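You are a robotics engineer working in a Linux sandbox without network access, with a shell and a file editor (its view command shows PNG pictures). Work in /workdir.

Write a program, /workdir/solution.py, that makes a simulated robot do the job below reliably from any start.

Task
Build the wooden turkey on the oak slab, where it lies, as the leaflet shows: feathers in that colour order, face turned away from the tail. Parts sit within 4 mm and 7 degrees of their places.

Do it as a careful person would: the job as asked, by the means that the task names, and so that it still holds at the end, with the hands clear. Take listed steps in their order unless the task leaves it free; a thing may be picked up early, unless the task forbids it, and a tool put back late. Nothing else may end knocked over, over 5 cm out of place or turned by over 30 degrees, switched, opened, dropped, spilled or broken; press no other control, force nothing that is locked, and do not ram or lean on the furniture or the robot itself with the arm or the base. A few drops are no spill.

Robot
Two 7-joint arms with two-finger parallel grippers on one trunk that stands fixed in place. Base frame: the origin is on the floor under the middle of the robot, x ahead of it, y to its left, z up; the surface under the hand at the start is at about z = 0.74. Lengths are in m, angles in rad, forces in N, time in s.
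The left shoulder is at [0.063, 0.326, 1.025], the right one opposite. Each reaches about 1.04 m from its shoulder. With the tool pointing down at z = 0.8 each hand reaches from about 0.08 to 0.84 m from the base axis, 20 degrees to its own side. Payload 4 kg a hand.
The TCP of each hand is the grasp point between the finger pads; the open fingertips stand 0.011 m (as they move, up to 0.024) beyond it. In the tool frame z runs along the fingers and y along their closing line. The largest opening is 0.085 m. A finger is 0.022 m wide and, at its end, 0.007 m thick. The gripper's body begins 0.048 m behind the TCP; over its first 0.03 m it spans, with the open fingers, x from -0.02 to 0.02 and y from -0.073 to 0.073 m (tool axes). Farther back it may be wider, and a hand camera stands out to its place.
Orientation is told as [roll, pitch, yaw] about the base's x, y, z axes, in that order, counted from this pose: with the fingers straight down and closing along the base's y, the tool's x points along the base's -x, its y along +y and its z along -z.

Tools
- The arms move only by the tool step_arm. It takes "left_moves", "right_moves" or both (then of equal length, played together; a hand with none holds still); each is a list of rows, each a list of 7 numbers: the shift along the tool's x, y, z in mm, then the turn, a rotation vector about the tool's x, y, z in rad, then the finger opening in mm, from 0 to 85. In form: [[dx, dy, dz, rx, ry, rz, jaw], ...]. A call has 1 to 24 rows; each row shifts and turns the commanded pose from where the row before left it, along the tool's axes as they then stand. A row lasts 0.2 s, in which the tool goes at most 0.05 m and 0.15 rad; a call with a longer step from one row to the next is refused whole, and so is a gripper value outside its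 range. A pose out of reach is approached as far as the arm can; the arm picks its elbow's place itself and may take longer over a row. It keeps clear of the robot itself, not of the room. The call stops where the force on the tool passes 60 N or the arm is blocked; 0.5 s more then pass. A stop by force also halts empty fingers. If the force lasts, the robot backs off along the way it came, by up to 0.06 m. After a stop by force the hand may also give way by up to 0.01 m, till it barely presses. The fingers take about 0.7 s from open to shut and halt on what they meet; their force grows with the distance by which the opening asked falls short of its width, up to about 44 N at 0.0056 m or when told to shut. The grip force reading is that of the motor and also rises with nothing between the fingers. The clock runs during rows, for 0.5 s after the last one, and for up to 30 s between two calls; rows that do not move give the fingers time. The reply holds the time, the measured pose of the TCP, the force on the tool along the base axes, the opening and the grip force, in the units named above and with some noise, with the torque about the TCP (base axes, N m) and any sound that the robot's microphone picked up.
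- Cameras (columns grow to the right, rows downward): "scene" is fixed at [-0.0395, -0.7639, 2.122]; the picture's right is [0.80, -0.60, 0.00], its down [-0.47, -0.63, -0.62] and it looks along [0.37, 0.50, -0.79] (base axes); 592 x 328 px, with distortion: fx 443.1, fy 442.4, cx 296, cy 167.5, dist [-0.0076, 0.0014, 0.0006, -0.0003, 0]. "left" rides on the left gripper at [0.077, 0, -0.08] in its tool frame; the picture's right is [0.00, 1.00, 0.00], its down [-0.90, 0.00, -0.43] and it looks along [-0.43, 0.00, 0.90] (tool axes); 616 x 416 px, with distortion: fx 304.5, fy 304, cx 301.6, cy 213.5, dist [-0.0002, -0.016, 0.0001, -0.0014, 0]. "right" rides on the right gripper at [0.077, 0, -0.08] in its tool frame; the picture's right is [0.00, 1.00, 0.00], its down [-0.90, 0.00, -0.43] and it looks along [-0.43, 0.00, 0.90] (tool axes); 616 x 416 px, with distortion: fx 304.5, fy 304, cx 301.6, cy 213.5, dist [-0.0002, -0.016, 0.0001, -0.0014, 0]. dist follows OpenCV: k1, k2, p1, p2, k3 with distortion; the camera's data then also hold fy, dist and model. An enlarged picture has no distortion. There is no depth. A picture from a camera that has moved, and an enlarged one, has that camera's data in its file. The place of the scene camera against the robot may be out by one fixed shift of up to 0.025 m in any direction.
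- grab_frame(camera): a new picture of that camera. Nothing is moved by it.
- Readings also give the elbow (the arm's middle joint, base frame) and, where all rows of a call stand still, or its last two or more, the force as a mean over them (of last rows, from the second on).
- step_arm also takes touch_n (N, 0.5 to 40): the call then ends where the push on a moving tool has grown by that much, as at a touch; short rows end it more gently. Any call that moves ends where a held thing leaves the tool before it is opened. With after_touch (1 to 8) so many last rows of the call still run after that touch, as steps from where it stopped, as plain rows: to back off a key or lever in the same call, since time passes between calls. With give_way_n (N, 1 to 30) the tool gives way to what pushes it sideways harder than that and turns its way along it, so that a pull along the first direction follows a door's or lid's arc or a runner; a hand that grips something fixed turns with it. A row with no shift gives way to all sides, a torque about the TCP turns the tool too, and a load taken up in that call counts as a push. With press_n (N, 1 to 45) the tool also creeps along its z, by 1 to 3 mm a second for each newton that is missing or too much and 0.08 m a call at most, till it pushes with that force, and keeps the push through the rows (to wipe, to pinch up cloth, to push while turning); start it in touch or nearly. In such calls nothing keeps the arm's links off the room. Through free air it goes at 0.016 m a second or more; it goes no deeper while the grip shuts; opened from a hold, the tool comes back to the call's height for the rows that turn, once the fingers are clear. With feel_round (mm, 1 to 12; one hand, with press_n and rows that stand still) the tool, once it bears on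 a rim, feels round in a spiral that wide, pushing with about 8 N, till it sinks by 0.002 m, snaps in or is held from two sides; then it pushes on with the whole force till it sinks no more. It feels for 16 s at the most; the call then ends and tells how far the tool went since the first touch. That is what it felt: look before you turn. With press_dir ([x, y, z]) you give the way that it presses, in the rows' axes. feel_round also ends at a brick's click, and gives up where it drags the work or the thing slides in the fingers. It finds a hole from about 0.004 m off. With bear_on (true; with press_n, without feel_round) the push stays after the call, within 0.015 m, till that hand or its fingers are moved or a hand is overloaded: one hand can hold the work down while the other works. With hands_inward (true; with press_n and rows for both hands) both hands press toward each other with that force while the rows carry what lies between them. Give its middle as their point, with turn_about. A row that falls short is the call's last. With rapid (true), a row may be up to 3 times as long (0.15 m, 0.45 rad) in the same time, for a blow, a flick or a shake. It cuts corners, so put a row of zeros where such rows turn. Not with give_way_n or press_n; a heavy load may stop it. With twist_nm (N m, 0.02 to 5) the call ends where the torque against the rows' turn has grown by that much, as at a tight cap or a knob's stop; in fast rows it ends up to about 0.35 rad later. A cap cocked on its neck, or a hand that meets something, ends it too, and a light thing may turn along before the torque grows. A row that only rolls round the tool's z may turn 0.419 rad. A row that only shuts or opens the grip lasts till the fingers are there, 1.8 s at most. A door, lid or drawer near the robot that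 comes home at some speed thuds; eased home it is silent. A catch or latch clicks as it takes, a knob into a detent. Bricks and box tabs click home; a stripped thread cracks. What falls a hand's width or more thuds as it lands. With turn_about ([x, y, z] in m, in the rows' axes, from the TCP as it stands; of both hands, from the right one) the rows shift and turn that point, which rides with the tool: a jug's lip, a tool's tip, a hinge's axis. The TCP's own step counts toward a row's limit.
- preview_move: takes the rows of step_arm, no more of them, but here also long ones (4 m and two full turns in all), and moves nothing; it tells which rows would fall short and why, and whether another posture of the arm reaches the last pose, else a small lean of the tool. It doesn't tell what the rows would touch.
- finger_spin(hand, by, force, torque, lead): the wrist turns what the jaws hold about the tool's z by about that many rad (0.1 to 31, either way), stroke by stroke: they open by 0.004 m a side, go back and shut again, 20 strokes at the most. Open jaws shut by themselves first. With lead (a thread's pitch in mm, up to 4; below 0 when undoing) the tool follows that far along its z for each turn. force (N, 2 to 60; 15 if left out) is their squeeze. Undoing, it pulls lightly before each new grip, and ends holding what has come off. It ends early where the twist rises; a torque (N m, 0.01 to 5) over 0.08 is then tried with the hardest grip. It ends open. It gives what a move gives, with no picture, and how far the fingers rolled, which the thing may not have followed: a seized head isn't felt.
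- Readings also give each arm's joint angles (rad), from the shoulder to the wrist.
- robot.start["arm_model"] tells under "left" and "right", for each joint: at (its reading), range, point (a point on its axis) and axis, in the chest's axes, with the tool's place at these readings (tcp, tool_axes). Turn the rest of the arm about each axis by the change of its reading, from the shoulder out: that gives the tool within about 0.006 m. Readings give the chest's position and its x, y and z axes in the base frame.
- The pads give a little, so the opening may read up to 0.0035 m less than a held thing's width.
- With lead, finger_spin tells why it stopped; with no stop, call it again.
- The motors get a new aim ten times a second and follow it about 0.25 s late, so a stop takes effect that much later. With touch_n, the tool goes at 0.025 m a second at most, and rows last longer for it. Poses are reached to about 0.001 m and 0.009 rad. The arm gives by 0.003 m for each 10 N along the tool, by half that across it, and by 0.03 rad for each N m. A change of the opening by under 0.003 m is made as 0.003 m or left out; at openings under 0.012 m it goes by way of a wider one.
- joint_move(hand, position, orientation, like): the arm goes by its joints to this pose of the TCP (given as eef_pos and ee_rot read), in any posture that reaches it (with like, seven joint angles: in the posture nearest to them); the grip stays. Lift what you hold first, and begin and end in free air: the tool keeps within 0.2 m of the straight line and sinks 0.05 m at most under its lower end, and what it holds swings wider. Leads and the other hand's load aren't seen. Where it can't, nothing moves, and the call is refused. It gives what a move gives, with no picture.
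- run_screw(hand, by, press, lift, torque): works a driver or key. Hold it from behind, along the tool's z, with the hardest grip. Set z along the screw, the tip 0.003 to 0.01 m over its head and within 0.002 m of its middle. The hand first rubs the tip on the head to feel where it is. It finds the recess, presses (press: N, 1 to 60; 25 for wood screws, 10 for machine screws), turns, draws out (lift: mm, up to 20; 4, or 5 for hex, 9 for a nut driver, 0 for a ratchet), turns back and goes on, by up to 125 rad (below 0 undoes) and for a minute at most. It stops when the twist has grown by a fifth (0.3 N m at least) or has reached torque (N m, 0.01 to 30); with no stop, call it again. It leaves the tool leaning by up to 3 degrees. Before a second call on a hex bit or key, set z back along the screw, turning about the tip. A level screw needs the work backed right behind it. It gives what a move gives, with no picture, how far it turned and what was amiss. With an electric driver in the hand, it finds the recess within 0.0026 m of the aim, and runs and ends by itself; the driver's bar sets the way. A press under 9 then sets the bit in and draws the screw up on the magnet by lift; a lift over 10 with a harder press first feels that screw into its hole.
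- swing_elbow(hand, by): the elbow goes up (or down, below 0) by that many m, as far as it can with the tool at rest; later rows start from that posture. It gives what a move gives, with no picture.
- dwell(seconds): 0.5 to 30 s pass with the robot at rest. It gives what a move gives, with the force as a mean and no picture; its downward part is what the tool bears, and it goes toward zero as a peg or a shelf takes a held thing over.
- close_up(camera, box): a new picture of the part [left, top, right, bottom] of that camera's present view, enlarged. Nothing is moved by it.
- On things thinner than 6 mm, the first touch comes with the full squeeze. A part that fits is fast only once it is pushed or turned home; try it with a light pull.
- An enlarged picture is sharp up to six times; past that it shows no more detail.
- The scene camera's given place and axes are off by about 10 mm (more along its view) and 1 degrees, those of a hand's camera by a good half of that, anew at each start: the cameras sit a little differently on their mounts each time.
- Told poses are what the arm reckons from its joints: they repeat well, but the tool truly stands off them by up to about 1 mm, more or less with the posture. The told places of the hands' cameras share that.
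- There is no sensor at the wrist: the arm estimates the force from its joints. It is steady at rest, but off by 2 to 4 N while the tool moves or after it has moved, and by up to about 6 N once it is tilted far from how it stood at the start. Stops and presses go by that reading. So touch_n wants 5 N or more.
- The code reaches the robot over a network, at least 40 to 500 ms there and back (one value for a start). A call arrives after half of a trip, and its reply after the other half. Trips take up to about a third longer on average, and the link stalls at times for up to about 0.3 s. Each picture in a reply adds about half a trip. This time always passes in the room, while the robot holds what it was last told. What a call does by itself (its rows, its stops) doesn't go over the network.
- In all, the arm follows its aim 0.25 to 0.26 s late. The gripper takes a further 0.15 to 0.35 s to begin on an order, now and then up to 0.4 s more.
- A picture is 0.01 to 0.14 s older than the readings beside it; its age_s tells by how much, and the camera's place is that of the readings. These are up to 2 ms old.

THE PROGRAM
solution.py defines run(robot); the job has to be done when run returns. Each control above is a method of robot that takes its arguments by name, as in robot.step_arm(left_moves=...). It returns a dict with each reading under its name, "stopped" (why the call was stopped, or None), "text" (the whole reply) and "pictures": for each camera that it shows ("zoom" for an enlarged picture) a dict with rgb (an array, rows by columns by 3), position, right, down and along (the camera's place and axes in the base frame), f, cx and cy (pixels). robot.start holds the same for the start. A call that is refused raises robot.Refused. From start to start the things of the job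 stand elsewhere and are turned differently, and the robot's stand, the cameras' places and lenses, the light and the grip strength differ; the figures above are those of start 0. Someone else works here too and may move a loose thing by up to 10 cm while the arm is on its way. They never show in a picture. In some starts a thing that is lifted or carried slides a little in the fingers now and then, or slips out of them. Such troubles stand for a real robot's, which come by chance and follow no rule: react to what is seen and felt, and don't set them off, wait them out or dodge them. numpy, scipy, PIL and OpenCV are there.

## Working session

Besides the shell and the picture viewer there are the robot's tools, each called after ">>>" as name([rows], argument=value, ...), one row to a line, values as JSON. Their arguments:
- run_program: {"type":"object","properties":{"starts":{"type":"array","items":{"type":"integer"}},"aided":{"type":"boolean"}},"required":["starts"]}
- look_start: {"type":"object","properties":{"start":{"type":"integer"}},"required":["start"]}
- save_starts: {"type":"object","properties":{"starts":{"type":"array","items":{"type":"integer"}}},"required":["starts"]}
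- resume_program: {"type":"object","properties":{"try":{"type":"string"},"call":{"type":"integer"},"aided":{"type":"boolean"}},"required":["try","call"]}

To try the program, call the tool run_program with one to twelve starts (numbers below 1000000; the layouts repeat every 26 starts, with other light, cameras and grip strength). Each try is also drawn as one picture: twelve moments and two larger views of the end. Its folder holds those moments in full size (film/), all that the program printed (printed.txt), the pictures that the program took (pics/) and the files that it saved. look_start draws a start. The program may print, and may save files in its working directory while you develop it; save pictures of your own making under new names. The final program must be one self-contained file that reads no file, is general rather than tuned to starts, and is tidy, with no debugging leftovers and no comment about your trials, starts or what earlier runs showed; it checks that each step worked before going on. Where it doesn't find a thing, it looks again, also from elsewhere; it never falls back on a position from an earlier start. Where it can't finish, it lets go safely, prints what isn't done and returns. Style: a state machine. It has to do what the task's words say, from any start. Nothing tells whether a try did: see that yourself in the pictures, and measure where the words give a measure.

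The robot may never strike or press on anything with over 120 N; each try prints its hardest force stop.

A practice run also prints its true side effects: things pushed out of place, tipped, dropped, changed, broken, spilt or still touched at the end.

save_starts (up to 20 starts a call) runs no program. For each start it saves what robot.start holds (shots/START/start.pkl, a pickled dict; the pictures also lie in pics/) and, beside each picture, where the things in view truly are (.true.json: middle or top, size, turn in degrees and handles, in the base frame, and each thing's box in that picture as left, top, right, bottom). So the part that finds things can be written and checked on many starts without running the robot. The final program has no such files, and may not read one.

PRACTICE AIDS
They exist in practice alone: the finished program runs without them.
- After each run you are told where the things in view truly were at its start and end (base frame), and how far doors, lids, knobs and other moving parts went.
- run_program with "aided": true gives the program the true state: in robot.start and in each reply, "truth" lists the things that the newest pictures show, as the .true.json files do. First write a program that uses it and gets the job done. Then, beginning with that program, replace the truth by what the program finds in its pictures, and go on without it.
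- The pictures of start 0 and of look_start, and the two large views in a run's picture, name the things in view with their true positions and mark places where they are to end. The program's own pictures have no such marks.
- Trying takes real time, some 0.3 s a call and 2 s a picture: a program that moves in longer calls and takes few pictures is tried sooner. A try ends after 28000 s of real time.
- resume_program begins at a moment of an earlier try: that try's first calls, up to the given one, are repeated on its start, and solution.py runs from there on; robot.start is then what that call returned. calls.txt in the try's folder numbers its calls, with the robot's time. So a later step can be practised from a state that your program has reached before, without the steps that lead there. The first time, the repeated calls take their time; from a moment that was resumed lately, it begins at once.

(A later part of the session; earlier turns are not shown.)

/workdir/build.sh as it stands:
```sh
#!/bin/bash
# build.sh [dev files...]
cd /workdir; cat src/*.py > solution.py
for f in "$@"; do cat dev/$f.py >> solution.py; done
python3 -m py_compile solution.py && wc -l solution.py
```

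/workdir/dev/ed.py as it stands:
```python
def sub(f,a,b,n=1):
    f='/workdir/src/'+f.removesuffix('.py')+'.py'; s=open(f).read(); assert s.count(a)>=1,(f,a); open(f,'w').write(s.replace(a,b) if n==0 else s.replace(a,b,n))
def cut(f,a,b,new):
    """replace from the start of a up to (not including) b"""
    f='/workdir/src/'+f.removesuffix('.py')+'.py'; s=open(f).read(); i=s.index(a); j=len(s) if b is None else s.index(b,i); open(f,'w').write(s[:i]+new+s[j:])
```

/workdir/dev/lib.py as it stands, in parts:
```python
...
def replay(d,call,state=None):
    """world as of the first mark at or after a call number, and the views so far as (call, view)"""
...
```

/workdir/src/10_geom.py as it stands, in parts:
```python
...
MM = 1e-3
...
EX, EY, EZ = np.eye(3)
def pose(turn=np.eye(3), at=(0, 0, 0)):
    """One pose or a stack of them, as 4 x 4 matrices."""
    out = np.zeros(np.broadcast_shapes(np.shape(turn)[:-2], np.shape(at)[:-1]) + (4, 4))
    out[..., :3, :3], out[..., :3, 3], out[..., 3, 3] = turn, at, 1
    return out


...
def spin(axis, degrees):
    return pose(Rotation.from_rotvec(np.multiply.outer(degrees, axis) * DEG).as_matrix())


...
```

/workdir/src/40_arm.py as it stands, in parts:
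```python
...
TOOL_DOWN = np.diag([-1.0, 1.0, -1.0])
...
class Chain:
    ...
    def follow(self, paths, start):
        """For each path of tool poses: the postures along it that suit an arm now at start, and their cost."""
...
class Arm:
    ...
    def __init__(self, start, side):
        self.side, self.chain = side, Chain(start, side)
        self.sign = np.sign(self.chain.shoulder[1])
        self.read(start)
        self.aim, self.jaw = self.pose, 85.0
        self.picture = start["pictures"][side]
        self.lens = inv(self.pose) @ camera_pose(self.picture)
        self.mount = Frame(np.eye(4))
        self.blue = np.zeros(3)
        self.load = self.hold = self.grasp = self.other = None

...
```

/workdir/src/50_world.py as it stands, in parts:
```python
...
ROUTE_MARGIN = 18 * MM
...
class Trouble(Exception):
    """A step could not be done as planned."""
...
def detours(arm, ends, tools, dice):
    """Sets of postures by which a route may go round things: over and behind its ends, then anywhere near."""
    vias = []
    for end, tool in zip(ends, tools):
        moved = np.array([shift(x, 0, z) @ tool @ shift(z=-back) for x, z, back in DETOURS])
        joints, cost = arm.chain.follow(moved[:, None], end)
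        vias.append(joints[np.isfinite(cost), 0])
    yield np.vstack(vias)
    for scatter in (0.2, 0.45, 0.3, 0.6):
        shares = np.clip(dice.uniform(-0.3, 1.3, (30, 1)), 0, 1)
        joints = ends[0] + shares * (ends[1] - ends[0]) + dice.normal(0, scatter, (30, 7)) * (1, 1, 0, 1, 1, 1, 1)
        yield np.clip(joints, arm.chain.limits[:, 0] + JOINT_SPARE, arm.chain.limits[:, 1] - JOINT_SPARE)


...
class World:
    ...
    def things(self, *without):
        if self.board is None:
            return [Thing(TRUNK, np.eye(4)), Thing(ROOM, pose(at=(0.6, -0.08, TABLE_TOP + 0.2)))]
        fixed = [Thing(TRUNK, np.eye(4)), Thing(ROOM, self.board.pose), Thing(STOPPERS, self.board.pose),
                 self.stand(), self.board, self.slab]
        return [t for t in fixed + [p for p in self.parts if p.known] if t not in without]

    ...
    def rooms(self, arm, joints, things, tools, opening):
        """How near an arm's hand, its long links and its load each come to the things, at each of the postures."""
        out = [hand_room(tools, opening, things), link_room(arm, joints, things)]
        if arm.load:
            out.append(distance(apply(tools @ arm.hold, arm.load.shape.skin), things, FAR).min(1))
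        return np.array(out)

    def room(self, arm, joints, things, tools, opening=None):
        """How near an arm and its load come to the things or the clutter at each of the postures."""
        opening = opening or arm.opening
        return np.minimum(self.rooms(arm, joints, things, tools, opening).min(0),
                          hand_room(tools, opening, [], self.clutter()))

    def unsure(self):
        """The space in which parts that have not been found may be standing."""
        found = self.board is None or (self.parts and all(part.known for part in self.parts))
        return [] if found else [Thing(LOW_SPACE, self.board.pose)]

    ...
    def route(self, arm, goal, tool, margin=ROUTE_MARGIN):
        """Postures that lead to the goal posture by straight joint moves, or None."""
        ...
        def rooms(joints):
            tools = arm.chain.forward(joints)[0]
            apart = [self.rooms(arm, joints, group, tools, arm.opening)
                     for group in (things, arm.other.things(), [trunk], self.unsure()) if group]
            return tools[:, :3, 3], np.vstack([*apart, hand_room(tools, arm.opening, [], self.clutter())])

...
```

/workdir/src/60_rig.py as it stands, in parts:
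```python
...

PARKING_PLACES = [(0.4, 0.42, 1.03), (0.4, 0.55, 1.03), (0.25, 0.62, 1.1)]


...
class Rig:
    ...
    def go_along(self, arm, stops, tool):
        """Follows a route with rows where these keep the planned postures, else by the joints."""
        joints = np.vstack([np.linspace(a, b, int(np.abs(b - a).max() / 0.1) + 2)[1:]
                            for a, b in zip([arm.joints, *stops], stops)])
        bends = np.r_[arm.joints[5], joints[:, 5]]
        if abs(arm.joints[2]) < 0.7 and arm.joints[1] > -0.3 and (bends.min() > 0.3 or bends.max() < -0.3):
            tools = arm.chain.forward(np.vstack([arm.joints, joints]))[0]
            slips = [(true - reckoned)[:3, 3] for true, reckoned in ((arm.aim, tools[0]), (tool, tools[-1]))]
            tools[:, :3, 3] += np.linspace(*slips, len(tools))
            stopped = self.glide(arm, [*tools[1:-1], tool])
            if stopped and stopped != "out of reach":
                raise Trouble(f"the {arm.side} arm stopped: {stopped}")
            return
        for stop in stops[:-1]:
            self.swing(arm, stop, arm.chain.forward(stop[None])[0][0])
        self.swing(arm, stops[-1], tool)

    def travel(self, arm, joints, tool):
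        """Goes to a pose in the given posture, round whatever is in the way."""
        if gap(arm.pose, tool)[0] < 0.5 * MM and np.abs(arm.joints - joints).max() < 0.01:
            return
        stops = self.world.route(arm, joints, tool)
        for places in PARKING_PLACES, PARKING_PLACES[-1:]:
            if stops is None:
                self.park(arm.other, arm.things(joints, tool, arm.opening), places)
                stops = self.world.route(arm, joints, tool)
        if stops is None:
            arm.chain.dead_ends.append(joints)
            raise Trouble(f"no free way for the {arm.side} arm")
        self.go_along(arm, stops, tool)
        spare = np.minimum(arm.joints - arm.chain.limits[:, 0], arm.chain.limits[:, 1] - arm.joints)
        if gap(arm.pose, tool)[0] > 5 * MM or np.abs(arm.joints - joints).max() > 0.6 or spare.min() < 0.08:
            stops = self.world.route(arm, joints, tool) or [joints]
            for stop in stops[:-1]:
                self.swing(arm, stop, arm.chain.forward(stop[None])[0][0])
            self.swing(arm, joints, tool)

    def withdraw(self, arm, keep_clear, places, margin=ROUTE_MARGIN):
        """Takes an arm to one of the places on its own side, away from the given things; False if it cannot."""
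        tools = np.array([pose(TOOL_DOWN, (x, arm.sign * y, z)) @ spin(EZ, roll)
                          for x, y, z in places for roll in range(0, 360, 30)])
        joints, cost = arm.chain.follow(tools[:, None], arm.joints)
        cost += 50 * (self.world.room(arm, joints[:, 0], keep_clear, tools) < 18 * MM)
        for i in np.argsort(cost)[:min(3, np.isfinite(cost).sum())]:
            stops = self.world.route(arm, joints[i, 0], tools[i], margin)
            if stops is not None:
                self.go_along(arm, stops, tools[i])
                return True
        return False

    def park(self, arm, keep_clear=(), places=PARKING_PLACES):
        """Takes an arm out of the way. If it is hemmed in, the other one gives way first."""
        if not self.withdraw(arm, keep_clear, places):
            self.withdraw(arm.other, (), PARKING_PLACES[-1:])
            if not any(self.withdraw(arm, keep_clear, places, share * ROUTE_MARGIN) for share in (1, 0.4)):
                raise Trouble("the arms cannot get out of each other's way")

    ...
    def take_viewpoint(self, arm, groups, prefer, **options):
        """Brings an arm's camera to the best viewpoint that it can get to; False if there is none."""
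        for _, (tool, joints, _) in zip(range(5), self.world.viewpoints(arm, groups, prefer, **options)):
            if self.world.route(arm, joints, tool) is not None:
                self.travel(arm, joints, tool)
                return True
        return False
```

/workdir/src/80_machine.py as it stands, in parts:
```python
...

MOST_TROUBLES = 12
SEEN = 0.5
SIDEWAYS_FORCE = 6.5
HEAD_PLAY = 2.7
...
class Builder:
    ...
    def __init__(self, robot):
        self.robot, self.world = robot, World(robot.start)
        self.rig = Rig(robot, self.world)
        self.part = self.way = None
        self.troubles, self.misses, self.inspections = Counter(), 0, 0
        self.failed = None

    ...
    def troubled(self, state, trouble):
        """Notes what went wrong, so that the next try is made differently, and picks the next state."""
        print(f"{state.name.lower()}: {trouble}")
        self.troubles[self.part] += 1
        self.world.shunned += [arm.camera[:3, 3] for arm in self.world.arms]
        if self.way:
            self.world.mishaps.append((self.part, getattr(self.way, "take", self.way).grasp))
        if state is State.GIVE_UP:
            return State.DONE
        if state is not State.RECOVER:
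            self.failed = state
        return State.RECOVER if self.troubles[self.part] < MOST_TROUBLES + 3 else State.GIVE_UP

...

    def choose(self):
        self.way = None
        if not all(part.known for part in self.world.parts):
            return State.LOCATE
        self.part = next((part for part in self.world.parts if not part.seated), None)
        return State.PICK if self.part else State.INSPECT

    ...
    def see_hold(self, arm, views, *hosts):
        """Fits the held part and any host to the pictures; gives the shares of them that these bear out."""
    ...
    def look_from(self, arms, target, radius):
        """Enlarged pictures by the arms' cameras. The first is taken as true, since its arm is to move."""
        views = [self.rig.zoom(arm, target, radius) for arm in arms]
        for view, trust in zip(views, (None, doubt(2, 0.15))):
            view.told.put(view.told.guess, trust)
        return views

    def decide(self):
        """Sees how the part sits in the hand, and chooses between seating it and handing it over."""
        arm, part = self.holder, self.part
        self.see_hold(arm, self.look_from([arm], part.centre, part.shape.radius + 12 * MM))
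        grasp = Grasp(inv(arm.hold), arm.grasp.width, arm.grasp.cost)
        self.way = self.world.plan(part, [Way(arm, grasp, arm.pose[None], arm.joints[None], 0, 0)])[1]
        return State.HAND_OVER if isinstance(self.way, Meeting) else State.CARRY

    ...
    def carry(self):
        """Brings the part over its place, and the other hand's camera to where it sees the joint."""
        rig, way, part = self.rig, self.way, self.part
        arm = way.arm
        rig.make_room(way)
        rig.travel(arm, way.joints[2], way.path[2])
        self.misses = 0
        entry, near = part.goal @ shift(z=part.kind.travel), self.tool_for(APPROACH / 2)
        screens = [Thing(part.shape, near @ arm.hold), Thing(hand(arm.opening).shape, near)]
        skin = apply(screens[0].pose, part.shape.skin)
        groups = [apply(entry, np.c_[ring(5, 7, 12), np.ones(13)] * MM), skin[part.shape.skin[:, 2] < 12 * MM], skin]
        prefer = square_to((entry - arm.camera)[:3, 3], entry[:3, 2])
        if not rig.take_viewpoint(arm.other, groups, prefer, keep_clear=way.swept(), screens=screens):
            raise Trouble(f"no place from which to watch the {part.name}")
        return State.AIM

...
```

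```bash
cd /workdir/dev; python3 - <<'E'
from ed import *
sub('60_rig',"PARKING_PLACES = [(0.4, 0.42, 1.03), (0.4, 0.55, 1.03), (0.25, 0.62, 1.1)]\n","FAR_PLACES = [(0.22, 0.53, 1.1), (0.25, 0.62, 1.1)]\nPARKING_PLACES = [(0.4, 0.42, 1.03), (0.4, 0.55, 1.03), *FAR_PLACES]\n")
sub('60_rig',"for places in PARKING_PLACES, PARKING_PLACES[-1:]:","for places in PARKING_PLACES, FAR_PLACES:")
sub('60_rig',"(), PARKING_PLACES[-1:])","(), FAR_PLACES)")
sub('60_rig',"self.world.room(arm, joints[:, 0], keep_clear, tools) < 18 * MM","self.world.room(arm, joints[:, 0], [*self.world.things(arm.load), *keep_clear], tools) < 18 * MM")
sub('60_rig',"""        cost += 50 * (self.world.room(arm, joints[:, 0], [*self.world.things(arm.load), *keep_clear], tools) < 18 * MM)
""","""        things = [*self.world.things(arm.load), *keep_clear]
        cost += 50 * (self.world.room(arm, joints[:, 0], things, tools) < ROUTE_MARGIN)
""")
sub('60_rig','''    def travel(self, arm, joints, tool):
        """Goes to a pose in the given posture, round whatever is in the way."""''','''    def travel(self, arm, joints, tool, stops=None):
        """Goes to a pose in the given posture, round whatever is in the way."""''')
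sub('60_rig','''        stops = self.world.route(arm, joints, tool)
        for places''','''        stops = stops or self.world.route(arm, joints, tool)
        for places''')
sub('60_rig','''            if self.world.route(arm, joints, tool) is not None:
                self.travel(arm, joints, tool)
''','''            stops = self.world.route(arm, joints, tool)
            if stops:
                self.travel(arm, joints, tool, stops)
''')
sub('60_rig','''        bends = np.r_[arm.joints[5], joints[:, 5]]
''','''        bends = np.r_[arm.joints[5], joints[:, 5]]
        arm.trail = [*arm.trail, arm.joints, *stops][-8:]
''')
sub('40_arm',"        self.aim, self.jaw = self.pose, 85.0\n","        self.aim, self.jaw, self.trail = self.pose, 85.0, [self.joints]\n")
sub('50_world','''    """Sets of postures by which a route may go round things: over and behind its ends, then anywhere near."""
    vias = []
''','''    """Sets of postures by which a route may go round things.

    First come those that the arm has lately been in and those over and behind the ends, then any near by.
    """
    vias = [arm.trail]
''')
sub('50_world','''            apart = [self.rooms(arm, joints, group, tools, arm.opening)
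                     for group in (things, arm.other.things(), [trunk], self.unsure()) if group]
''','''            groups = (things, 0), (arm.other.things(), 0), ([trunk], ROUTE_MARGIN), (self.unsure(), 0)
            apart = [self.rooms(arm, joints, group, tools, arm.opening) + slack for group, slack in groups if group]
''')
sub('80_machine','''screens=screens):
            raise Trouble(f"no place''','''screens=screens):
            rig.park(arm.other)
            raise Trouble(f"no place''')
sub('80_machine','''        arm, part = self.holder, self.part
        self.see_hold(arm, self.look_from([arm], part.centre''','''        arm, part = self.holder, self.part
        self.decisions += 1
        if self.decisions > MOST_DECISIONS:
            raise Trouble(f"the {part.name} gets no nearer to its place")
        self.see_hold(arm, self.look_from([arm], part.centre''')
sub('80_machine',"self.troubles, self.misses, self.inspections = Counter(), 0, 0","self.troubles, self.misses, self.decisions, self.inspections = Counter(), 0, 0, 0")
sub('80_machine',"        self.troubles[self.part] += 1\n","        self.troubles[self.part] += 1\n        self.decisions = 0\n")
sub('80_machine',"    def choose(self):\n        self.way = None\n","    def choose(self):\n        self.way, self.decisions = None, 0\n")
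sub('80_machine',"MOST_TROUBLES = 12\n","MOST_TROUBLES = 12\nMOST_DECISIONS = 6\n")
E
cat > stuck4.py <<'E'
import lib,sys
from fake import *
d,c,state=sys.argv[1],int(sys.argv[2]),sys.argv[3]
w,V,S=replay(d,c,state)
for k in range(4):
    arm=w.right
    tools = np.array([pose(TOOL_DOWN, (x, arm.sign * y, z)) @ spin(EZ, roll) for x, y, z in PARKING_PLACES for roll in range(0, 360, 30)])
    joints, cost = arm.chain.follow(tools[:, None], arm.joints); i=np.argsort(cost)[k]
    t=time.time(); r=w.route(arm,joints[i,0],tools[i]); print(r and np.array(r),round(time.time()-t,1))
E
../py stuck4.py 023_start105 70 RECOVER;  ../py stuck4.py 022_start105 581 CHECK_BOARD
```

```text
None 15.3
None 13.9
[[ 0.97  1.21  0.01  2.39 -1.2  -1.78 -0.12]
 [ 1.11  0.73  0.01  2.39 -0.48 -0.92  0.1 ]
 [ 0.43  0.52  0.    2.11  0.07  0.53  0.12]
 [-0.26  0.13  0.    1.77 -0.    1.24  0.26]] 2.0
[[ 1.    0.54  0.    2.35 -0.93 -0.43 -0.52]
 [-0.48  0.19  0.    2.   -0.37  0.66 -0.05]
 [-0.58  0.25  0.    1.62 -0.    1.27 -0.47]] 2.0
None 2.7
[[ 1.08  1.14  0.13  1.1   0.7   1.65 -0.82]
 [ 0.88  0.92  0.1   1.42  0.62  1.63 -0.87]
 [-0.26  0.13  0.    1.77 -0.    1.24 -1.31]] 1.0
None 2.8
[[ 1.02  0.93  0.1   1.31  0.34  1.65 -1.01]
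 [-0.26  0.13  0.    1.77 -0.    1.24 -1.83]] 3.1
```

```bash
cd /workdir/dev; time ../py sim.py 022_start105,022_start110 2>&1 | cut -c1-200; cd ..; ./build.sh log trace; awk 'length>120{print FILENAME":"FNR": "length}' src/*.py
```

```text
  tail: Rw20z110c0.0t0 -> t0 watch[ 0.8 -0.2 -0.5] 30s
  red feather: Rw6z91c0.2t15 -> t75 watch[ 0.9 -0.1 -0.4] 37s
  orange feather: Rw6z91c0.0t0 -> t40 watch[ 0.8 -0.4 -0.5] 36s
  yellow feather: Rw6z91c0.2t15 -> t35 watch[ 0.8 -0.2 -0.6] 40s
  green feather: Lw6z91c0.2t15 -> t15 watch[ 0.9  0.  -0.5] 32s
  yellow feather: Lw6z91c0.0t0 -> t20 watch[ 0.9  0.1 -0.5] 23s
  orange feather: Lw6z91c0.2t15 -> t55 watch[ 0.9  0.1 -0.5] 22s
  red feather: Lw6z91c0.2t15 -> t75 watch[ 0.8  0.1 -0.5] 22s
  body: Rw84z72c2.0t0 -> t0 watch[ 0.3 -0.8 -0.5] 36s
  pumpkin: Rw40z32c2.3t30 -> t30 watch[ 0.6 -0.5 -0.6] 36s
  wing: Rw6z73c2.2t15 -> t80 watch[ 0.8 -0.3 -0.6] 23s
  wing: Rw6z83c5.3t30 Lw36z50c3.8t24 -> t84 watch[ 0.2  0.4 -0.9] 50s
  head: Rw19z20c9.1t28 Lw41z67c1.7t13 -> t15 watch[-0.4  0.8 -0.5] 62s
  hat: Lw28z32c0.2t15 -> t15 watch[ 0.7  0.6 -0.4] 29s
022_start105 sim 480 joint moves 4 cpu 108
  tail: Rw20z103c8.3t30 -> t30 watch[ 0.7 -0.5 -0.5] 27s
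  red feather: Lw6z91c0.0t0 Rw36z79c4.2t17 -> t97 watch[ 0.1 -0.4 -0.9] 53s
  orange feather: Lw6z87c0.7t60 -> t20 watch[ 0.8  0.4 -0.4] 45s
  yellow feather: Lw6z90c0.3t30 -> t10 watch[ 0.8  0.4 -0.4] 23s
  green feather: Lw6z91c0.0t0 -> t0 watch[ 0.8  0.4 -0.4] 23s
  yellow feather: Lw6z91c0.0t0 -> t20 watch[ 0.8  0.5 -0.4] 24s
  orange feather: Lw6z91c0.2t15 -> t55 watch[ 0.8  0.5 -0.4] 21s
  red feather: Lw6z91c0.0t0 -> t60 watch[ 0.9  0.1 -0.4] 24s
  body: Lw26z-0c4.2t15 Rw84z72c2.3t90 -> t15 watch[ 0.3 -0.9 -0.4] 58s
  pumpkin: Rw40z32c2.3t30 -> t30 watch[ 0.7 -0.5 -0.5] 34s
  wing: Rw6z73c2.2t15 -> t80 watch[ 0.8 -0.1 -0.6] 32s
  wing: Lw36z58c3.2t15 -> t66 watch[ 0.4  0.1 -0.9] 37s
  head: Rw21z20c12.8t26 Lw41z67c1.7t55 -> t15 watch[-0.1  0.9 -0.5] 40s
  hat: Lw28z32c0.2t15 -> t15 watch[ 0.7  0.6 -0.4] 31s
022_start110 sim 472 joint moves 4 cpu 93
2446 solution.py
real	3m21.516s
user	3m16.493s
sys	0m4.963s
```

>>> run_program(starts=[116,117,118,119,120,121,122,123,124,125,126,127])

```text
start 116: the program ran to its end; ended at 1016 s after 584 calls; force stops 0; side effects: none; picture: runs/024_start116/film.png
truly, at the start (base frame, m): tail holder middle [0.75, -0.235, 0.807], turned -90.0 degrees; red feather middle [0.533, 0.315, 0.804], turned -90.0 degrees; orange feather middle [0.653, 0.195, 0.804], turned -90.0 degrees; yellow feather middle [0.533, 0.255, 0.804], turned -90.0 degrees; green feather middle [0.653, 0.315, 0.804], turned -90.0 degrees; yellow feather middle [0.653, 0.375, 0.804], turned -90.0 degrees; orange feather middle [0.533, 0.195, 0.804], turned -90.0 degrees; red feather middle [0.653, 0.255, 0.804], turned -90.0 degrees; turkey body middle [0.539, -0.241, 0.796], turned -36.0 degrees; turkey wing middle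 [0.645, -0.21, 0.789], turned -90.0 degrees; turkey wing middle [0.645, -0.275, 0.789], turned -90.0 degrees; turkey head middle [0.601, -0.388, 0.75], turned -152.0 degrees; turkey hat middle [0.746, 0.126, 0.762], turned -172.0 degrees; wooden pumpkin middle [0.762, -0.019, 0.768], turned -18.0 degrees; oak slab middle [0.59, 0.025, 0.771], turned -90.0 degrees; turkey board middle [0.635, 0.025, 0.753], turned -90.0 degrees
truly, at the end (base frame, m): tail holder middle [0.63, 0.025, 0.821], turned -90.0 degrees; red feather middle [0.631, -0.059, 0.866], turned 90.0 degrees; orange feather middle [0.629, 0.088, 0.892], turned -90.0 degrees; yellow feather middle [0.631, -0.01, 0.91], turned -90.0 degrees; green feather middle [0.63, 0.025, 0.916], turned -90.0 degrees; yellow feather middle [0.63, 0.06, 0.91], turned -90.0 degrees; orange feather middle [0.632, -0.038, 0.892], turned -90.0 degrees; red feather middle [0.629, 0.109, 0.866], turned -90.0 degrees; turkey body middle [0.568, 0.026, 0.811], turned 89.0 degrees; turkey wing middle [0.568, 0.084, 0.842], turned -91.0 degrees; turkey wing middle [0.567, -0.033, 0.842], turned -91.0 degrees; turkey head middle [0.561, 0.026, 0.882], turned -91.0 degrees; turkey hat middle [0.567, 0.025, 0.927], turned 175.0 degrees; wooden pumpkin middle [0.562, -0.049, 0.8], turned -9.0 degrees
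seated 14 sim 1016 calls 584 wall 1872 cpu 271

start 117: the program ran to its end; ended at 1274 s after 688 calls; force stops 0; side effects: none; picture: runs/024_start117/film.png
truly, at the start (base frame, m): tail holder middle [0.75, -0.235, 0.807], turned -90.0 degrees; red feather middle [0.533, 0.315, 0.804], turned -90.0 degrees; orange feather middle [0.653, 0.195, 0.804], turned -90.0 degrees; yellow feather middle [0.533, 0.255, 0.804], turned -90.0 degrees; green feather middle [0.653, 0.315, 0.804], turned -90.0 degrees; yellow feather middle [0.653, 0.375, 0.804], turned -90.0 degrees; orange feather middle [0.533, 0.195, 0.804], turned -90.0 degrees; red feather middle [0.653, 0.255, 0.804], turned -90.0 degrees; turkey body middle [0.301, -0.104, 0.788], turned 107.0 degrees; turkey wing middle [0.645, -0.21, 0.789], turned -90.0 degrees; turkey wing middle [0.645, -0.275, 0.789], turned -90.0 degrees; turkey head middle [0.684, -0.212, 0.762], turned 117.0 degrees; turkey hat middle [0.721, 0.054, 0.762], turned 101.0 degrees; wooden pumpkin middle [0.744, -0.077, 0.768], turned 152.0 degrees; oak slab middle [0.59, 0.025, 0.771], turned -90.0 degrees; turkey board middle [0.635, 0.025, 0.753], turned -90.0 degrees
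truly, at the end (base frame, m): tail holder middle [0.63, 0.025, 0.821], turned -90.0 degrees; red feather middle [0.63, -0.059, 0.866], turned 90.0 degrees; orange feather middle [0.63, 0.088, 0.892], turned -90.0 degrees; yellow feather middle [0.63, -0.01, 0.91], turned -90.0 degrees; green feather middle [0.628, 0.024, 0.916], turned -90.0 degrees; yellow feather middle [0.63, 0.06, 0.91], turned -90.0 degrees; orange feather middle [0.631, -0.039, 0.892], turned -90.0 degrees; red feather middle [0.63, 0.109, 0.866], turned -90.0 degrees; turkey body middle [0.568, 0.025, 0.811], turned 90.0 degrees; turkey wing middle [0.567, 0.083, 0.842], turned -90.0 degrees; turkey wing middle [0.568, -0.034, 0.842], turned -90.0 degrees; turkey head middle [0.562, 0.024, 0.882], turned -90.0 degrees; turkey hat middle [0.568, 0.024, 0.927], turned 71.0 degrees; wooden pumpkin middle [0.562, -0.048, 0.8], turned 163.0 degrees
decide: the body gets no nearer to its place
seated 14 sim 1274 calls 688 wall 2299 cpu 327

start 118: the program ran to its end; ended at 1065 s after 571 calls; force stops 0; side effects: none; picture: runs/024_start118/film.png
truly, at the start (base frame, m): tail holder middle [0.75, -0.285, 0.807], turned -90.0 degrees; red feather middle [0.533, 0.265, 0.804], turned -90.0 degrees; orange feather middle [0.653, 0.145, 0.804], turned -90.0 degrees; yellow feather middle [0.533, 0.205, 0.804], turned -90.0 degrees; green feather middle [0.653, 0.265, 0.804], turned -90.0 degrees; yellow feather middle [0.653, 0.325, 0.804], turned -90.0 degrees; orange feather middle [0.533, 0.145, 0.804], turned -90.0 degrees; red feather middle [0.653, 0.205, 0.804], turned -90.0 degrees; turkey body middle [0.416, -0.172, 0.788], turned -1.0 degrees; turkey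 wing middle [0.645, -0.26, 0.789], turned -90.0 degrees; turkey wing middle [0.645, -0.325, 0.789], turned -90.0 degrees; turkey head middle [0.55, -0.444, 0.754], turned -109.0 degrees; turkey hat middle [0.771, 0.071, 0.762], turned 42.0 degrees; wooden pumpkin middle [0.734, -0.105, 0.768], turned 59.0 degrees; oak slab middle [0.59, -0.025, 0.771], turned -90.0 degrees; turkey board middle [0.635, -0.025, 0.753], turned -90.0 degrees
truly, at the end (base frame, m): tail holder middle [0.63, -0.026, 0.821], turned -90.0 degrees; red feather middle [0.63, -0.11, 0.866], turned -90.0 degrees; orange feather middle [0.63, 0.038, 0.892], turned -90.0 degrees; yellow feather middle [0.63, -0.06, 0.91], turned -90.0 degrees; green feather middle [0.63, -0.025, 0.916], turned -90.0 degrees; yellow feather middle [0.63, 0.009, 0.91], turned -90.0 degrees; orange feather middle [0.63, -0.089, 0.892], turned -90.0 degrees; red feather middle [0.63, 0.059, 0.866], turned -90.0 degrees; turkey body middle [0.568, -0.025, 0.811], turned -91.0 degrees; turkey wing middle [0.569, 0.034, 0.842], turned -91.0 degrees; turkey wing middle [0.567, -0.084, 0.842], turned -91.0 degrees; turkey head middle [0.561, -0.025, 0.882], turned -91.0 degrees; turkey hat middle [0.568, -0.025, 0.927], turned 43.0 degrees; wooden pumpkin middle [0.562, -0.099, 0.8], turned 53.0 degrees
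  refused joint_move it found no way there; nothing moved
pick: the head slipped out of the right hand
seated 14 sim 1065 calls 571 wall 1985 cpu 304

start 119: the program ran to its end; ended at 1222 s after 651 calls; force stops 0; side effects: none; picture: runs/024_start119/film.png
truly, at the start (base frame, m): tail holder middle [0.75, -0.235, 0.807], turned -90.0 degrees; red feather middle [0.533, 0.315, 0.804], turned -90.0 degrees; orange feather middle [0.653, 0.195, 0.804], turned -90.0 degrees; yellow feather middle [0.533, 0.255, 0.804], turned -90.0 degrees; green feather middle [0.653, 0.315, 0.804], turned -90.0 degrees; yellow feather middle [0.653, 0.375, 0.804], turned -90.0 degrees; orange feather middle [0.533, 0.195, 0.804], turned -90.0 degrees; red feather middle [0.653, 0.255, 0.804], turned -90.0 degrees; turkey body middle [0.368, -0.141, 0.788], turned -61.0 degrees; turkey wing middle [0.645, -0.21, 0.789], turned -90.0 degrees; turkey wing middle [0.645, -0.275, 0.789], turned -90.0 degrees; turkey head middle [0.874, -0.231, 0.75], turned -78.0 degrees; turkey hat middle [0.741, 0.128, 0.762], turned 116.0 degrees; wooden pumpkin middle [0.749, -0.076, 0.768], turned -164.0 degrees; oak slab middle [0.59, 0.025, 0.771], turned -90.0 degrees; turkey board middle [0.635, 0.025, 0.753], turned -90.0 degrees
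truly, at the end (base frame, m): tail holder middle [0.63, 0.025, 0.821], turned -90.0 degrees; red feather middle [0.63, -0.059, 0.866], turned 90.0 degrees; orange feather middle [0.63, 0.088, 0.892], turned -90.0 degrees; yellow feather middle [0.63, -0.01, 0.91], turned -90.0 degrees; green feather middle [0.63, 0.025, 0.916], turned -90.0 degrees; yellow feather middle [0.63, 0.06, 0.91], turned -90.0 degrees; orange feather middle [0.631, -0.038, 0.892], turned -90.0 degrees; red feather middle [0.63, 0.109, 0.866], turned -90.0 degrees; turkey body middle [0.568, 0.025, 0.811], turned -90.0 degrees; turkey wing middle [0.568, 0.084, 0.842], turned -90.0 degrees; turkey wing middle [0.568, -0.034, 0.842], turned -90.0 degrees; turkey head middle [0.56, 0.025, 0.882], turned -90.0 degrees; turkey hat middle [0.565, 0.025, 0.927], turned 106.0 degrees; wooden pumpkin middle [0.563, -0.048, 0.8], turned 179.0 degrees
pick: the fingers shut to 0.0 mm on the head
seated 14 sim 1222 calls 651 wall 2131 cpu 325

start 120: the program ran to its end; ended at 1035 s after 573 calls; force stops 0; side effects: none; picture: runs/024_start120/film.png
truly, at the start (base frame, m): tail holder middle [0.75, -0.235, 0.807], turned -90.0 degrees; red feather middle [0.533, 0.315, 0.804], turned -90.0 degrees; orange feather middle [0.653, 0.195, 0.804], turned -90.0 degrees; yellow feather middle [0.533, 0.255, 0.804], turned -90.0 degrees; green feather middle [0.653, 0.315, 0.804], turned -90.0 degrees; yellow feather middle [0.653, 0.375, 0.804], turned -90.0 degrees; orange feather middle [0.533, 0.195, 0.804], turned -90.0 degrees; red feather middle [0.653, 0.255, 0.804], turned -90.0 degrees; turkey body middle [0.405, -0.149, 0.788], turned 18.0 degrees; turkey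 wing middle [0.645, -0.21, 0.789], turned -90.0 degrees; turkey wing middle [0.645, -0.275, 0.789], turned -90.0 degrees; turkey head middle [0.6, -0.269, 0.758], turned -15.0 degrees; turkey hat middle [0.74, 0.085, 0.762], turned -90.0 degrees; wooden pumpkin middle [0.757, 0.002, 0.768], turned -45.0 degrees; oak slab middle [0.59, 0.025, 0.771], turned -90.0 degrees; turkey board middle [0.635, 0.025, 0.753], turned -90.0 degrees
truly, at the end (base frame, m): tail holder middle [0.63, 0.025, 0.821], turned -90.0 degrees; red feather middle [0.631, -0.06, 0.866], turned 90.0 degrees; orange feather middle [0.63, 0.088, 0.892], turned -90.0 degrees; yellow feather middle [0.631, -0.01, 0.91], turned -90.0 degrees; green feather middle [0.63, 0.024, 0.916], turned -90.0 degrees; yellow feather middle [0.629, 0.059, 0.91], turned -90.0 degrees; orange feather middle [0.631, -0.039, 0.892], turned -90.0 degrees; red feather middle [0.63, 0.109, 0.866], turned -90.0 degrees; turkey body middle [0.568, 0.025, 0.811], turned -90.0 degrees; turkey wing middle [0.568, 0.083, 0.842], turned -90.0 degrees; turkey wing middle [0.568, -0.034, 0.842], turned -90.0 degrees; turkey head middle [0.561, 0.025, 0.882], turned -90.0 degrees; turkey hat middle [0.566, 0.025, 0.927], turned -81.0 degrees; wooden pumpkin middle [0.563, -0.049, 0.8], turned -31.0 degrees
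seated 14 sim 1034 calls 573 wall 1895 cpu 256

start 121: the program ran to its end; ended at 1113 s after 555 calls; force stops 0; side effects: none; picture: runs/024_start121/film.png
truly, at the start (base frame, m): tail holder middle [0.75, -0.235, 0.807], turned -90.0 degrees; red feather middle [0.533, 0.315, 0.804], turned -90.0 degrees; orange feather middle [0.653, 0.195, 0.804], turned -90.0 degrees; yellow feather middle [0.533, 0.255, 0.804], turned -90.0 degrees; green feather middle [0.653, 0.315, 0.804], turned -90.0 degrees; yellow feather middle [0.653, 0.375, 0.804], turned -90.0 degrees; orange feather middle [0.533, 0.195, 0.804], turned -90.0 degrees; red feather middle [0.653, 0.255, 0.804], turned -90.0 degrees; turkey body middle [0.61, -0.162, 0.785], turned -118.0 degrees; turkey wing middle [0.648, -0.213, 0.789], turned -91.0 degrees; turkey wing middle [0.645, -0.275, 0.789], turned -90.0 degrees; turkey head middle [0.855, -0.293, 0.75], turned -33.0 degrees; turkey hat middle [0.767, 0.079, 0.762], turned -165.0 degrees; wooden pumpkin middle [0.74, -0.035, 0.768], turned -90.0 degrees; oak slab middle [0.59, 0.025, 0.771], turned -90.0 degrees; turkey board middle [0.635, 0.025, 0.753], turned -90.0 degrees
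truly, at the end (base frame, m): tail holder middle [0.63, 0.025, 0.821], turned -90.0 degrees; red feather middle [0.63, -0.06, 0.866], turned 90.0 degrees; orange feather middle [0.63, 0.088, 0.892], turned -90.0 degrees; yellow feather middle [0.63, -0.01, 0.91], turned -90.0 degrees; green feather middle [0.63, 0.024, 0.916], turned -90.0 degrees; yellow feather middle [0.63, 0.059, 0.91], turned -90.0 degrees; orange feather middle [0.63, -0.039, 0.892], turned -90.0 degrees; red feather middle [0.63, 0.109, 0.866], turned -90.0 degrees; turkey body middle [0.568, 0.025, 0.811], turned -90.0 degrees; turkey wing middle [0.568, 0.083, 0.842], turned -90.0 degrees; turkey wing middle [0.568, -0.034, 0.842], turned -90.0 degrees; turkey head middle [0.562, 0.025, 0.882], turned -90.0 degrees; turkey hat middle [0.568, 0.024, 0.927], turned -168.0 degrees; wooden pumpkin middle [0.562, -0.049, 0.8], turned -103.0 degrees
seated 14 sim 1113 calls 555 wall 2001 cpu 291

start 122: the program ran to its end; ended at 1150 s after 551 calls; force stops 0; side effects: none; picture: runs/024_start122/film.png
truly, at the start (base frame, m): tail holder middle [0.75, -0.185, 0.807], turned -90.0 degrees; red feather middle [0.533, 0.365, 0.804], turned -90.0 degrees; orange feather middle [0.653, 0.245, 0.804], turned -90.0 degrees; yellow feather middle [0.533, 0.305, 0.804], turned -90.0 degrees; green feather middle [0.653, 0.365, 0.804], turned -90.0 degrees; yellow feather middle [0.653, 0.425, 0.804], turned -90.0 degrees; orange feather middle [0.533, 0.245, 0.804], turned -90.0 degrees; red feather middle [0.653, 0.305, 0.804], turned -90.0 degrees; turkey body middle [0.708, -0.348, 0.788], turned -75.0 degrees; turkey wing middle [0.645, -0.16, 0.789], turned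 -90.0 degrees; turkey wing middle [0.645, -0.225, 0.789], turned -90.0 degrees; turkey head middle [0.735, -0.056, 0.758], turned -170.0 degrees; turkey hat middle [0.771, 0.12, 0.762], turned -104.0 degrees; wooden pumpkin middle [0.708, 0.021, 0.768], turned 2.0 degrees; oak slab middle [0.59, 0.075, 0.771], turned -90.0 degrees; turkey board middle [0.635, 0.075, 0.753], turned -90.0 degrees
truly, at the end (base frame, m): tail holder middle [0.63, 0.075, 0.821], turned -90.0 degrees; red feather middle [0.63, -0.009, 0.866], turned 90.0 degrees; orange feather middle [0.63, 0.138, 0.892], turned -90.0 degrees; yellow feather middle [0.63, 0.04, 0.91], turned -90.0 degrees; green feather middle [0.63, 0.075, 0.916], turned -90.0 degrees; yellow feather middle [0.63, 0.11, 0.91], turned -90.0 degrees; orange feather middle [0.63, 0.012, 0.892], turned -90.0 degrees; red feather middle [0.63, 0.159, 0.866], turned -90.0 degrees; turkey body middle [0.568, 0.075, 0.811], turned 90.0 degrees; turkey wing middle [0.568, 0.133, 0.842], turned -90.0 degrees; turkey wing middle [0.568, 0.016, 0.842], turned -90.0 degrees; turkey head middle [0.561, 0.075, 0.882], turned -90.0 degrees; turkey hat middle [0.568, 0.075, 0.927], turned -107.0 degrees; wooden pumpkin middle [0.562, 0.001, 0.8], turned -29.0 degrees
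seated 14 sim 1150 calls 551 wall 1949 cpu 253

start 123: the program ran to its end; ended at 1067 s after 626 calls; force stops 0; side effects: none; picture: runs/024_start123/film.png
truly, at the start (base frame, m): tail holder middle [0.75, -0.235, 0.807], turned -90.0 degrees; red feather middle [0.533, 0.315, 0.804], turned -90.0 degrees; orange feather middle [0.653, 0.195, 0.804], turned -90.0 degrees; yellow feather middle [0.533, 0.255, 0.804], turned -90.0 degrees; green feather middle [0.653, 0.315, 0.804], turned -90.0 degrees; yellow feather middle [0.653, 0.375, 0.804], turned -90.0 degrees; orange feather middle [0.533, 0.195, 0.804], turned -90.0 degrees; red feather middle [0.653, 0.255, 0.804], turned -90.0 degrees; turkey body middle [0.606, -0.143, 0.796], turned 168.0 degrees; turkey wing middle [0.645, -0.21, 0.789], turned -90.0 degrees; turkey wing middle [0.645, -0.275, 0.789], turned -90.0 degrees; turkey head middle [0.677, -0.362, 0.757], turned -167.0 degrees; turkey hat middle [0.728, 0.099, 0.762], turned -166.0 degrees; wooden pumpkin middle [0.769, -0.028, 0.768], turned 62.0 degrees; oak slab middle [0.59, 0.025, 0.771], turned -90.0 degrees; turkey board middle [0.635, 0.025, 0.753], turned -90.0 degrees
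truly, at the end (base frame, m): tail holder middle [0.631, 0.025, 0.821], turned -90.0 degrees; red feather middle [0.632, -0.059, 0.866], turned 90.0 degrees; orange feather middle [0.63, 0.088, 0.892], turned -90.0 degrees; yellow feather middle [0.631, -0.01, 0.91], turned -90.0 degrees; green feather middle [0.63, 0.025, 0.916], turned -90.0 degrees; yellow feather middle [0.631, 0.06, 0.91], turned -90.0 degrees; orange feather middle [0.631, -0.038, 0.892], turned -90.0 degrees; red feather middle [0.63, 0.109, 0.866], turned -90.0 degrees; turkey body middle [0.569, 0.025, 0.811], turned -90.0 degrees; turkey wing middle [0.568, 0.084, 0.842], turned -90.0 degrees; turkey wing middle [0.569, -0.034, 0.842], turned -90.0 degrees; turkey head middle [0.562, 0.025, 0.882], turned -90.0 degrees; turkey hat middle [0.569, 0.025, 0.927], turned -178.0 degrees; wooden pumpkin middle [0.563, -0.049, 0.8], turned 75.0 degrees
pick: the pumpkin is not where it was
seated 14 sim 1067 calls 626 wall 2056 cpu 304

start 124: the program ran to its end; ended at 1020 s after 566 calls; force stops 0; side effects: none; picture: runs/024_start124/film.png
truly, at the start (base frame, m): tail holder middle [0.75, -0.285, 0.807], turned -90.0 degrees; red feather middle [0.533, 0.265, 0.804], turned -90.0 degrees; orange feather middle [0.653, 0.145, 0.804], turned -90.0 degrees; yellow feather middle [0.533, 0.205, 0.804], turned -90.0 degrees; green feather middle [0.653, 0.265, 0.804], turned -90.0 degrees; yellow feather middle [0.653, 0.325, 0.804], turned -90.0 degrees; orange feather middle [0.533, 0.145, 0.804], turned -90.0 degrees; red feather middle [0.653, 0.205, 0.804], turned -90.0 degrees; turkey body middle [0.456, -0.167, 0.788], turned -77.0 degrees; turkey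 wing middle [0.645, -0.26, 0.789], turned -90.0 degrees; turkey wing middle [0.645, -0.325, 0.789], turned -90.0 degrees; turkey head middle [0.57, -0.373, 0.759], turned -21.0 degrees; turkey hat middle [0.753, 0.082, 0.762], turned 141.0 degrees; wooden pumpkin middle [0.773, -0.061, 0.768], turned 31.0 degrees; oak slab middle [0.59, -0.025, 0.771], turned -90.0 degrees; turkey board middle [0.635, -0.025, 0.753], turned -90.0 degrees
truly, at the end (base frame, m): tail holder middle [0.63, -0.026, 0.821], turned -90.0 degrees; red feather middle [0.63, -0.11, 0.866], turned -90.0 degrees; orange feather middle [0.63, 0.038, 0.892], turned -90.0 degrees; yellow feather middle [0.63, -0.06, 0.91], turned -90.0 degrees; green feather middle [0.63, -0.026, 0.916], turned -90.0 degrees; yellow feather middle [0.63, 0.009, 0.91], turned -90.0 degrees; orange feather middle [0.63, -0.089, 0.892], turned -90.0 degrees; red feather middle [0.63, 0.059, 0.866], turned -90.0 degrees; turkey body middle [0.568, -0.026, 0.811], turned -90.0 degrees; turkey wing middle [0.567, 0.033, 0.842], turned -90.0 degrees; turkey wing middle [0.568, -0.084, 0.842], turned -90.0 degrees; turkey head middle [0.562, -0.026, 0.882], turned -90.0 degrees; turkey hat middle [0.568, -0.026, 0.927], turned 92.0 degrees; wooden pumpkin middle [0.562, -0.099, 0.8], turned 46.0 degrees
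  refused joint_move it found no way there; nothing moved
seated 14 sim 1020 calls 566 wall 1779 cpu 227

start 125: the program ran to its end; ended at 1198 s after 609 calls; force stops 0; side effects: none; picture: runs/024_start125/film.png
truly, at the start (base frame, m): tail holder middle [0.75, -0.235, 0.807], turned -90.0 degrees; red feather middle [0.533, 0.315, 0.804], turned -90.0 degrees; orange feather middle [0.653, 0.195, 0.804], turned -90.0 degrees; yellow feather middle [0.533, 0.255, 0.804], turned -90.0 degrees; green feather middle [0.653, 0.315, 0.804], turned -90.0 degrees; yellow feather middle [0.653, 0.375, 0.804], turned -90.0 degrees; orange feather middle [0.533, 0.195, 0.804], turned -90.0 degrees; red feather middle [0.653, 0.255, 0.804], turned -90.0 degrees; turkey body middle [0.673, -0.397, 0.788], turned 53.0 degrees; turkey wing middle [0.645, -0.21, 0.789], turned -90.0 degrees; turkey wing middle [0.645, -0.275, 0.789], turned -90.0 degrees; turkey head middle [0.438, -0.106, 0.75], turned -6.0 degrees; turkey hat middle [0.757, 0.119, 0.762], turned -18.0 degrees; wooden pumpkin middle [0.713, 0.007, 0.768], turned -79.0 degrees; oak slab middle [0.59, 0.025, 0.771], turned -90.0 degrees; turkey board middle [0.635, 0.025, 0.753], turned -90.0 degrees
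truly, at the end (base frame, m): tail holder middle [0.63, 0.025, 0.821], turned -90.0 degrees; red feather middle [0.632, -0.059, 0.866], turned 90.0 degrees; orange feather middle [0.631, 0.088, 0.892], turned -90.0 degrees; yellow feather middle [0.63, -0.01, 0.91], turned -90.0 degrees; green feather middle [0.628, 0.025, 0.916], turned -90.0 degrees; yellow feather middle [0.63, 0.06, 0.91], turned -90.0 degrees; orange feather middle [0.632, -0.038, 0.892], turned -90.0 degrees; red feather middle [0.631, 0.109, 0.866], turned -90.0 degrees; turkey body middle [0.568, 0.025, 0.811], turned 90.0 degrees; turkey wing middle [0.568, 0.084, 0.842], turned -90.0 degrees; turkey wing middle [0.568, -0.033, 0.842], turned -90.0 degrees; turkey head middle [0.56, 0.025, 0.882], turned -90.0 degrees; turkey hat middle [0.565, 0.025, 0.927], turned -51.0 degrees; wooden pumpkin middle [0.562, -0.049, 0.8], turned -104.0 degrees
carry: no free way for the right arm
  refused joint_move it found no way there; nothing moved
  refused joint_move it found no way there; nothing moved
  refused joint_move it found no way there; nothing moved
carry: the right arm refused a move: it found no way there; nothing moved
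  refused joint_move it found no way there; nothing moved
  refused joint_move it found no way there; nothing moved
  refused joint_move it found no way there; nothing moved
seated 14 sim 1198 calls 609 wall 2015 cpu 253

start 126: the program ran to its end; ended at 1105 s after 597 calls; force stops 0; side effects: none; picture: runs/024_start126/film.png
truly, at the start (base frame, m): tail holder middle [0.75, -0.235, 0.807], turned -90.0 degrees; red feather middle [0.533, 0.315, 0.804], turned -90.0 degrees; orange feather middle [0.653, 0.195, 0.804], turned -90.0 degrees; yellow feather middle [0.533, 0.255, 0.804], turned -90.0 degrees; green feather middle [0.653, 0.315, 0.804], turned -90.0 degrees; yellow feather middle [0.653, 0.375, 0.804], turned -90.0 degrees; orange feather middle [0.533, 0.195, 0.804], turned -90.0 degrees; red feather middle [0.653, 0.255, 0.804], turned -90.0 degrees; turkey body middle [0.494, -0.461, 0.758], turned 158.0 degrees; turkey wing middle [0.645, -0.21, 0.789], turned -90.0 degrees; turkey wing middle [0.645, -0.275, 0.789], turned -90.0 degrees; turkey head middle [0.596, -0.191, 0.759], turned 29.0 degrees; turkey hat middle [0.772, 0.036, 0.762], turned -17.0 degrees; wooden pumpkin middle [0.718, -0.029, 0.768], turned 85.0 degrees; oak slab middle [0.59, 0.025, 0.771], turned -90.0 degrees; turkey board middle [0.635, 0.025, 0.753], turned -90.0 degrees
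truly, at the end (base frame, m): tail holder middle [0.631, 0.025, 0.821], turned -90.0 degrees; red feather middle [0.632, -0.06, 0.866], turned 90.0 degrees; orange feather middle [0.63, 0.088, 0.892], turned -90.0 degrees; yellow feather middle [0.63, -0.01, 0.91], turned -90.0 degrees; green feather middle [0.631, 0.025, 0.916], turned -90.0 degrees; yellow feather middle [0.63, 0.059, 0.91], turned -90.0 degrees; orange feather middle [0.631, -0.039, 0.892], turned -90.0 degrees; red feather middle [0.631, 0.109, 0.866], turned -90.0 degrees; turkey body middle [0.569, 0.025, 0.811], turned -90.0 degrees; turkey wing middle [0.568, 0.083, 0.842], turned -90.0 degrees; turkey wing middle [0.568, -0.034, 0.842], turned -90.0 degrees; turkey head middle [0.562, 0.024, 0.882], turned -90.0 degrees; turkey hat middle [0.569, 0.024, 0.927], turned -5.0 degrees; wooden pumpkin middle [0.562, -0.049, 0.8], turned 48.0 degrees
seated 14 sim 1105 calls 597 wall 1996 cpu 283

start 127: the program ran to its end; ended at 1019 s after 569 calls; force stops 0; side effects: none; picture: runs/024_start127/film.png
truly, at the start (base frame, m): tail holder middle [0.75, -0.135, 0.807], turned -90.0 degrees; red feather middle [0.533, 0.415, 0.804], turned -90.0 degrees; orange feather middle [0.653, 0.295, 0.804], turned -90.0 degrees; yellow feather middle [0.533, 0.355, 0.804], turned -90.0 degrees; green feather middle [0.653, 0.415, 0.804], turned -90.0 degrees; yellow feather middle [0.653, 0.475, 0.804], turned -90.0 degrees; orange feather middle [0.533, 0.295, 0.804], turned -90.0 degrees; red feather middle [0.653, 0.355, 0.804], turned -90.0 degrees; turkey body middle [0.685, -0.133, 0.796], turned 87.0 degrees; turkey wing middle [0.645, -0.11, 0.789], turned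 -90.0 degrees; turkey wing middle [0.645, -0.175, 0.789], turned -90.0 degrees; turkey head middle [0.582, -0.022, 0.759], turned 37.0 degrees; turkey hat middle [0.771, 0.153, 0.762], turned 151.0 degrees; wooden pumpkin middle [0.714, 0.061, 0.768], turned 21.0 degrees; oak slab middle [0.59, 0.125, 0.771], turned -90.0 degrees; turkey board middle [0.635, 0.125, 0.753], turned -90.0 degrees
truly, at the end (base frame, m): tail holder middle [0.63, 0.125, 0.821], turned -90.0 degrees; red feather middle [0.628, 0.04, 0.866], turned -90.0 degrees; orange feather middle [0.63, 0.188, 0.892], turned -90.0 degrees; yellow feather middle [0.63, 0.09, 0.91], turned -90.0 degrees; green feather middle [0.63, 0.124, 0.916], turned -90.0 degrees; yellow feather middle [0.631, 0.159, 0.91], turned -90.0 degrees; orange feather middle [0.628, 0.061, 0.892], turned -90.0 degrees; red feather middle [0.631, 0.209, 0.866], turned -90.0 degrees; turkey body middle [0.568, 0.125, 0.811], turned -91.0 degrees; turkey wing middle [0.569, 0.183, 0.842], turned -91.0 degrees; turkey wing middle [0.567, 0.066, 0.842], turned -91.0 degrees; turkey head middle [0.561, 0.125, 0.882], turned -91.0 degrees; turkey hat middle [0.568, 0.125, 0.927], turned 153.0 degrees; wooden pumpkin middle [0.562, 0.051, 0.8], turned -15.0 degrees; oak slab middle [0.59, 0.125, 0.771], turned -90.0 degrees
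seated 14 sim 1019 calls 569 wall 1940 cpu 266
```

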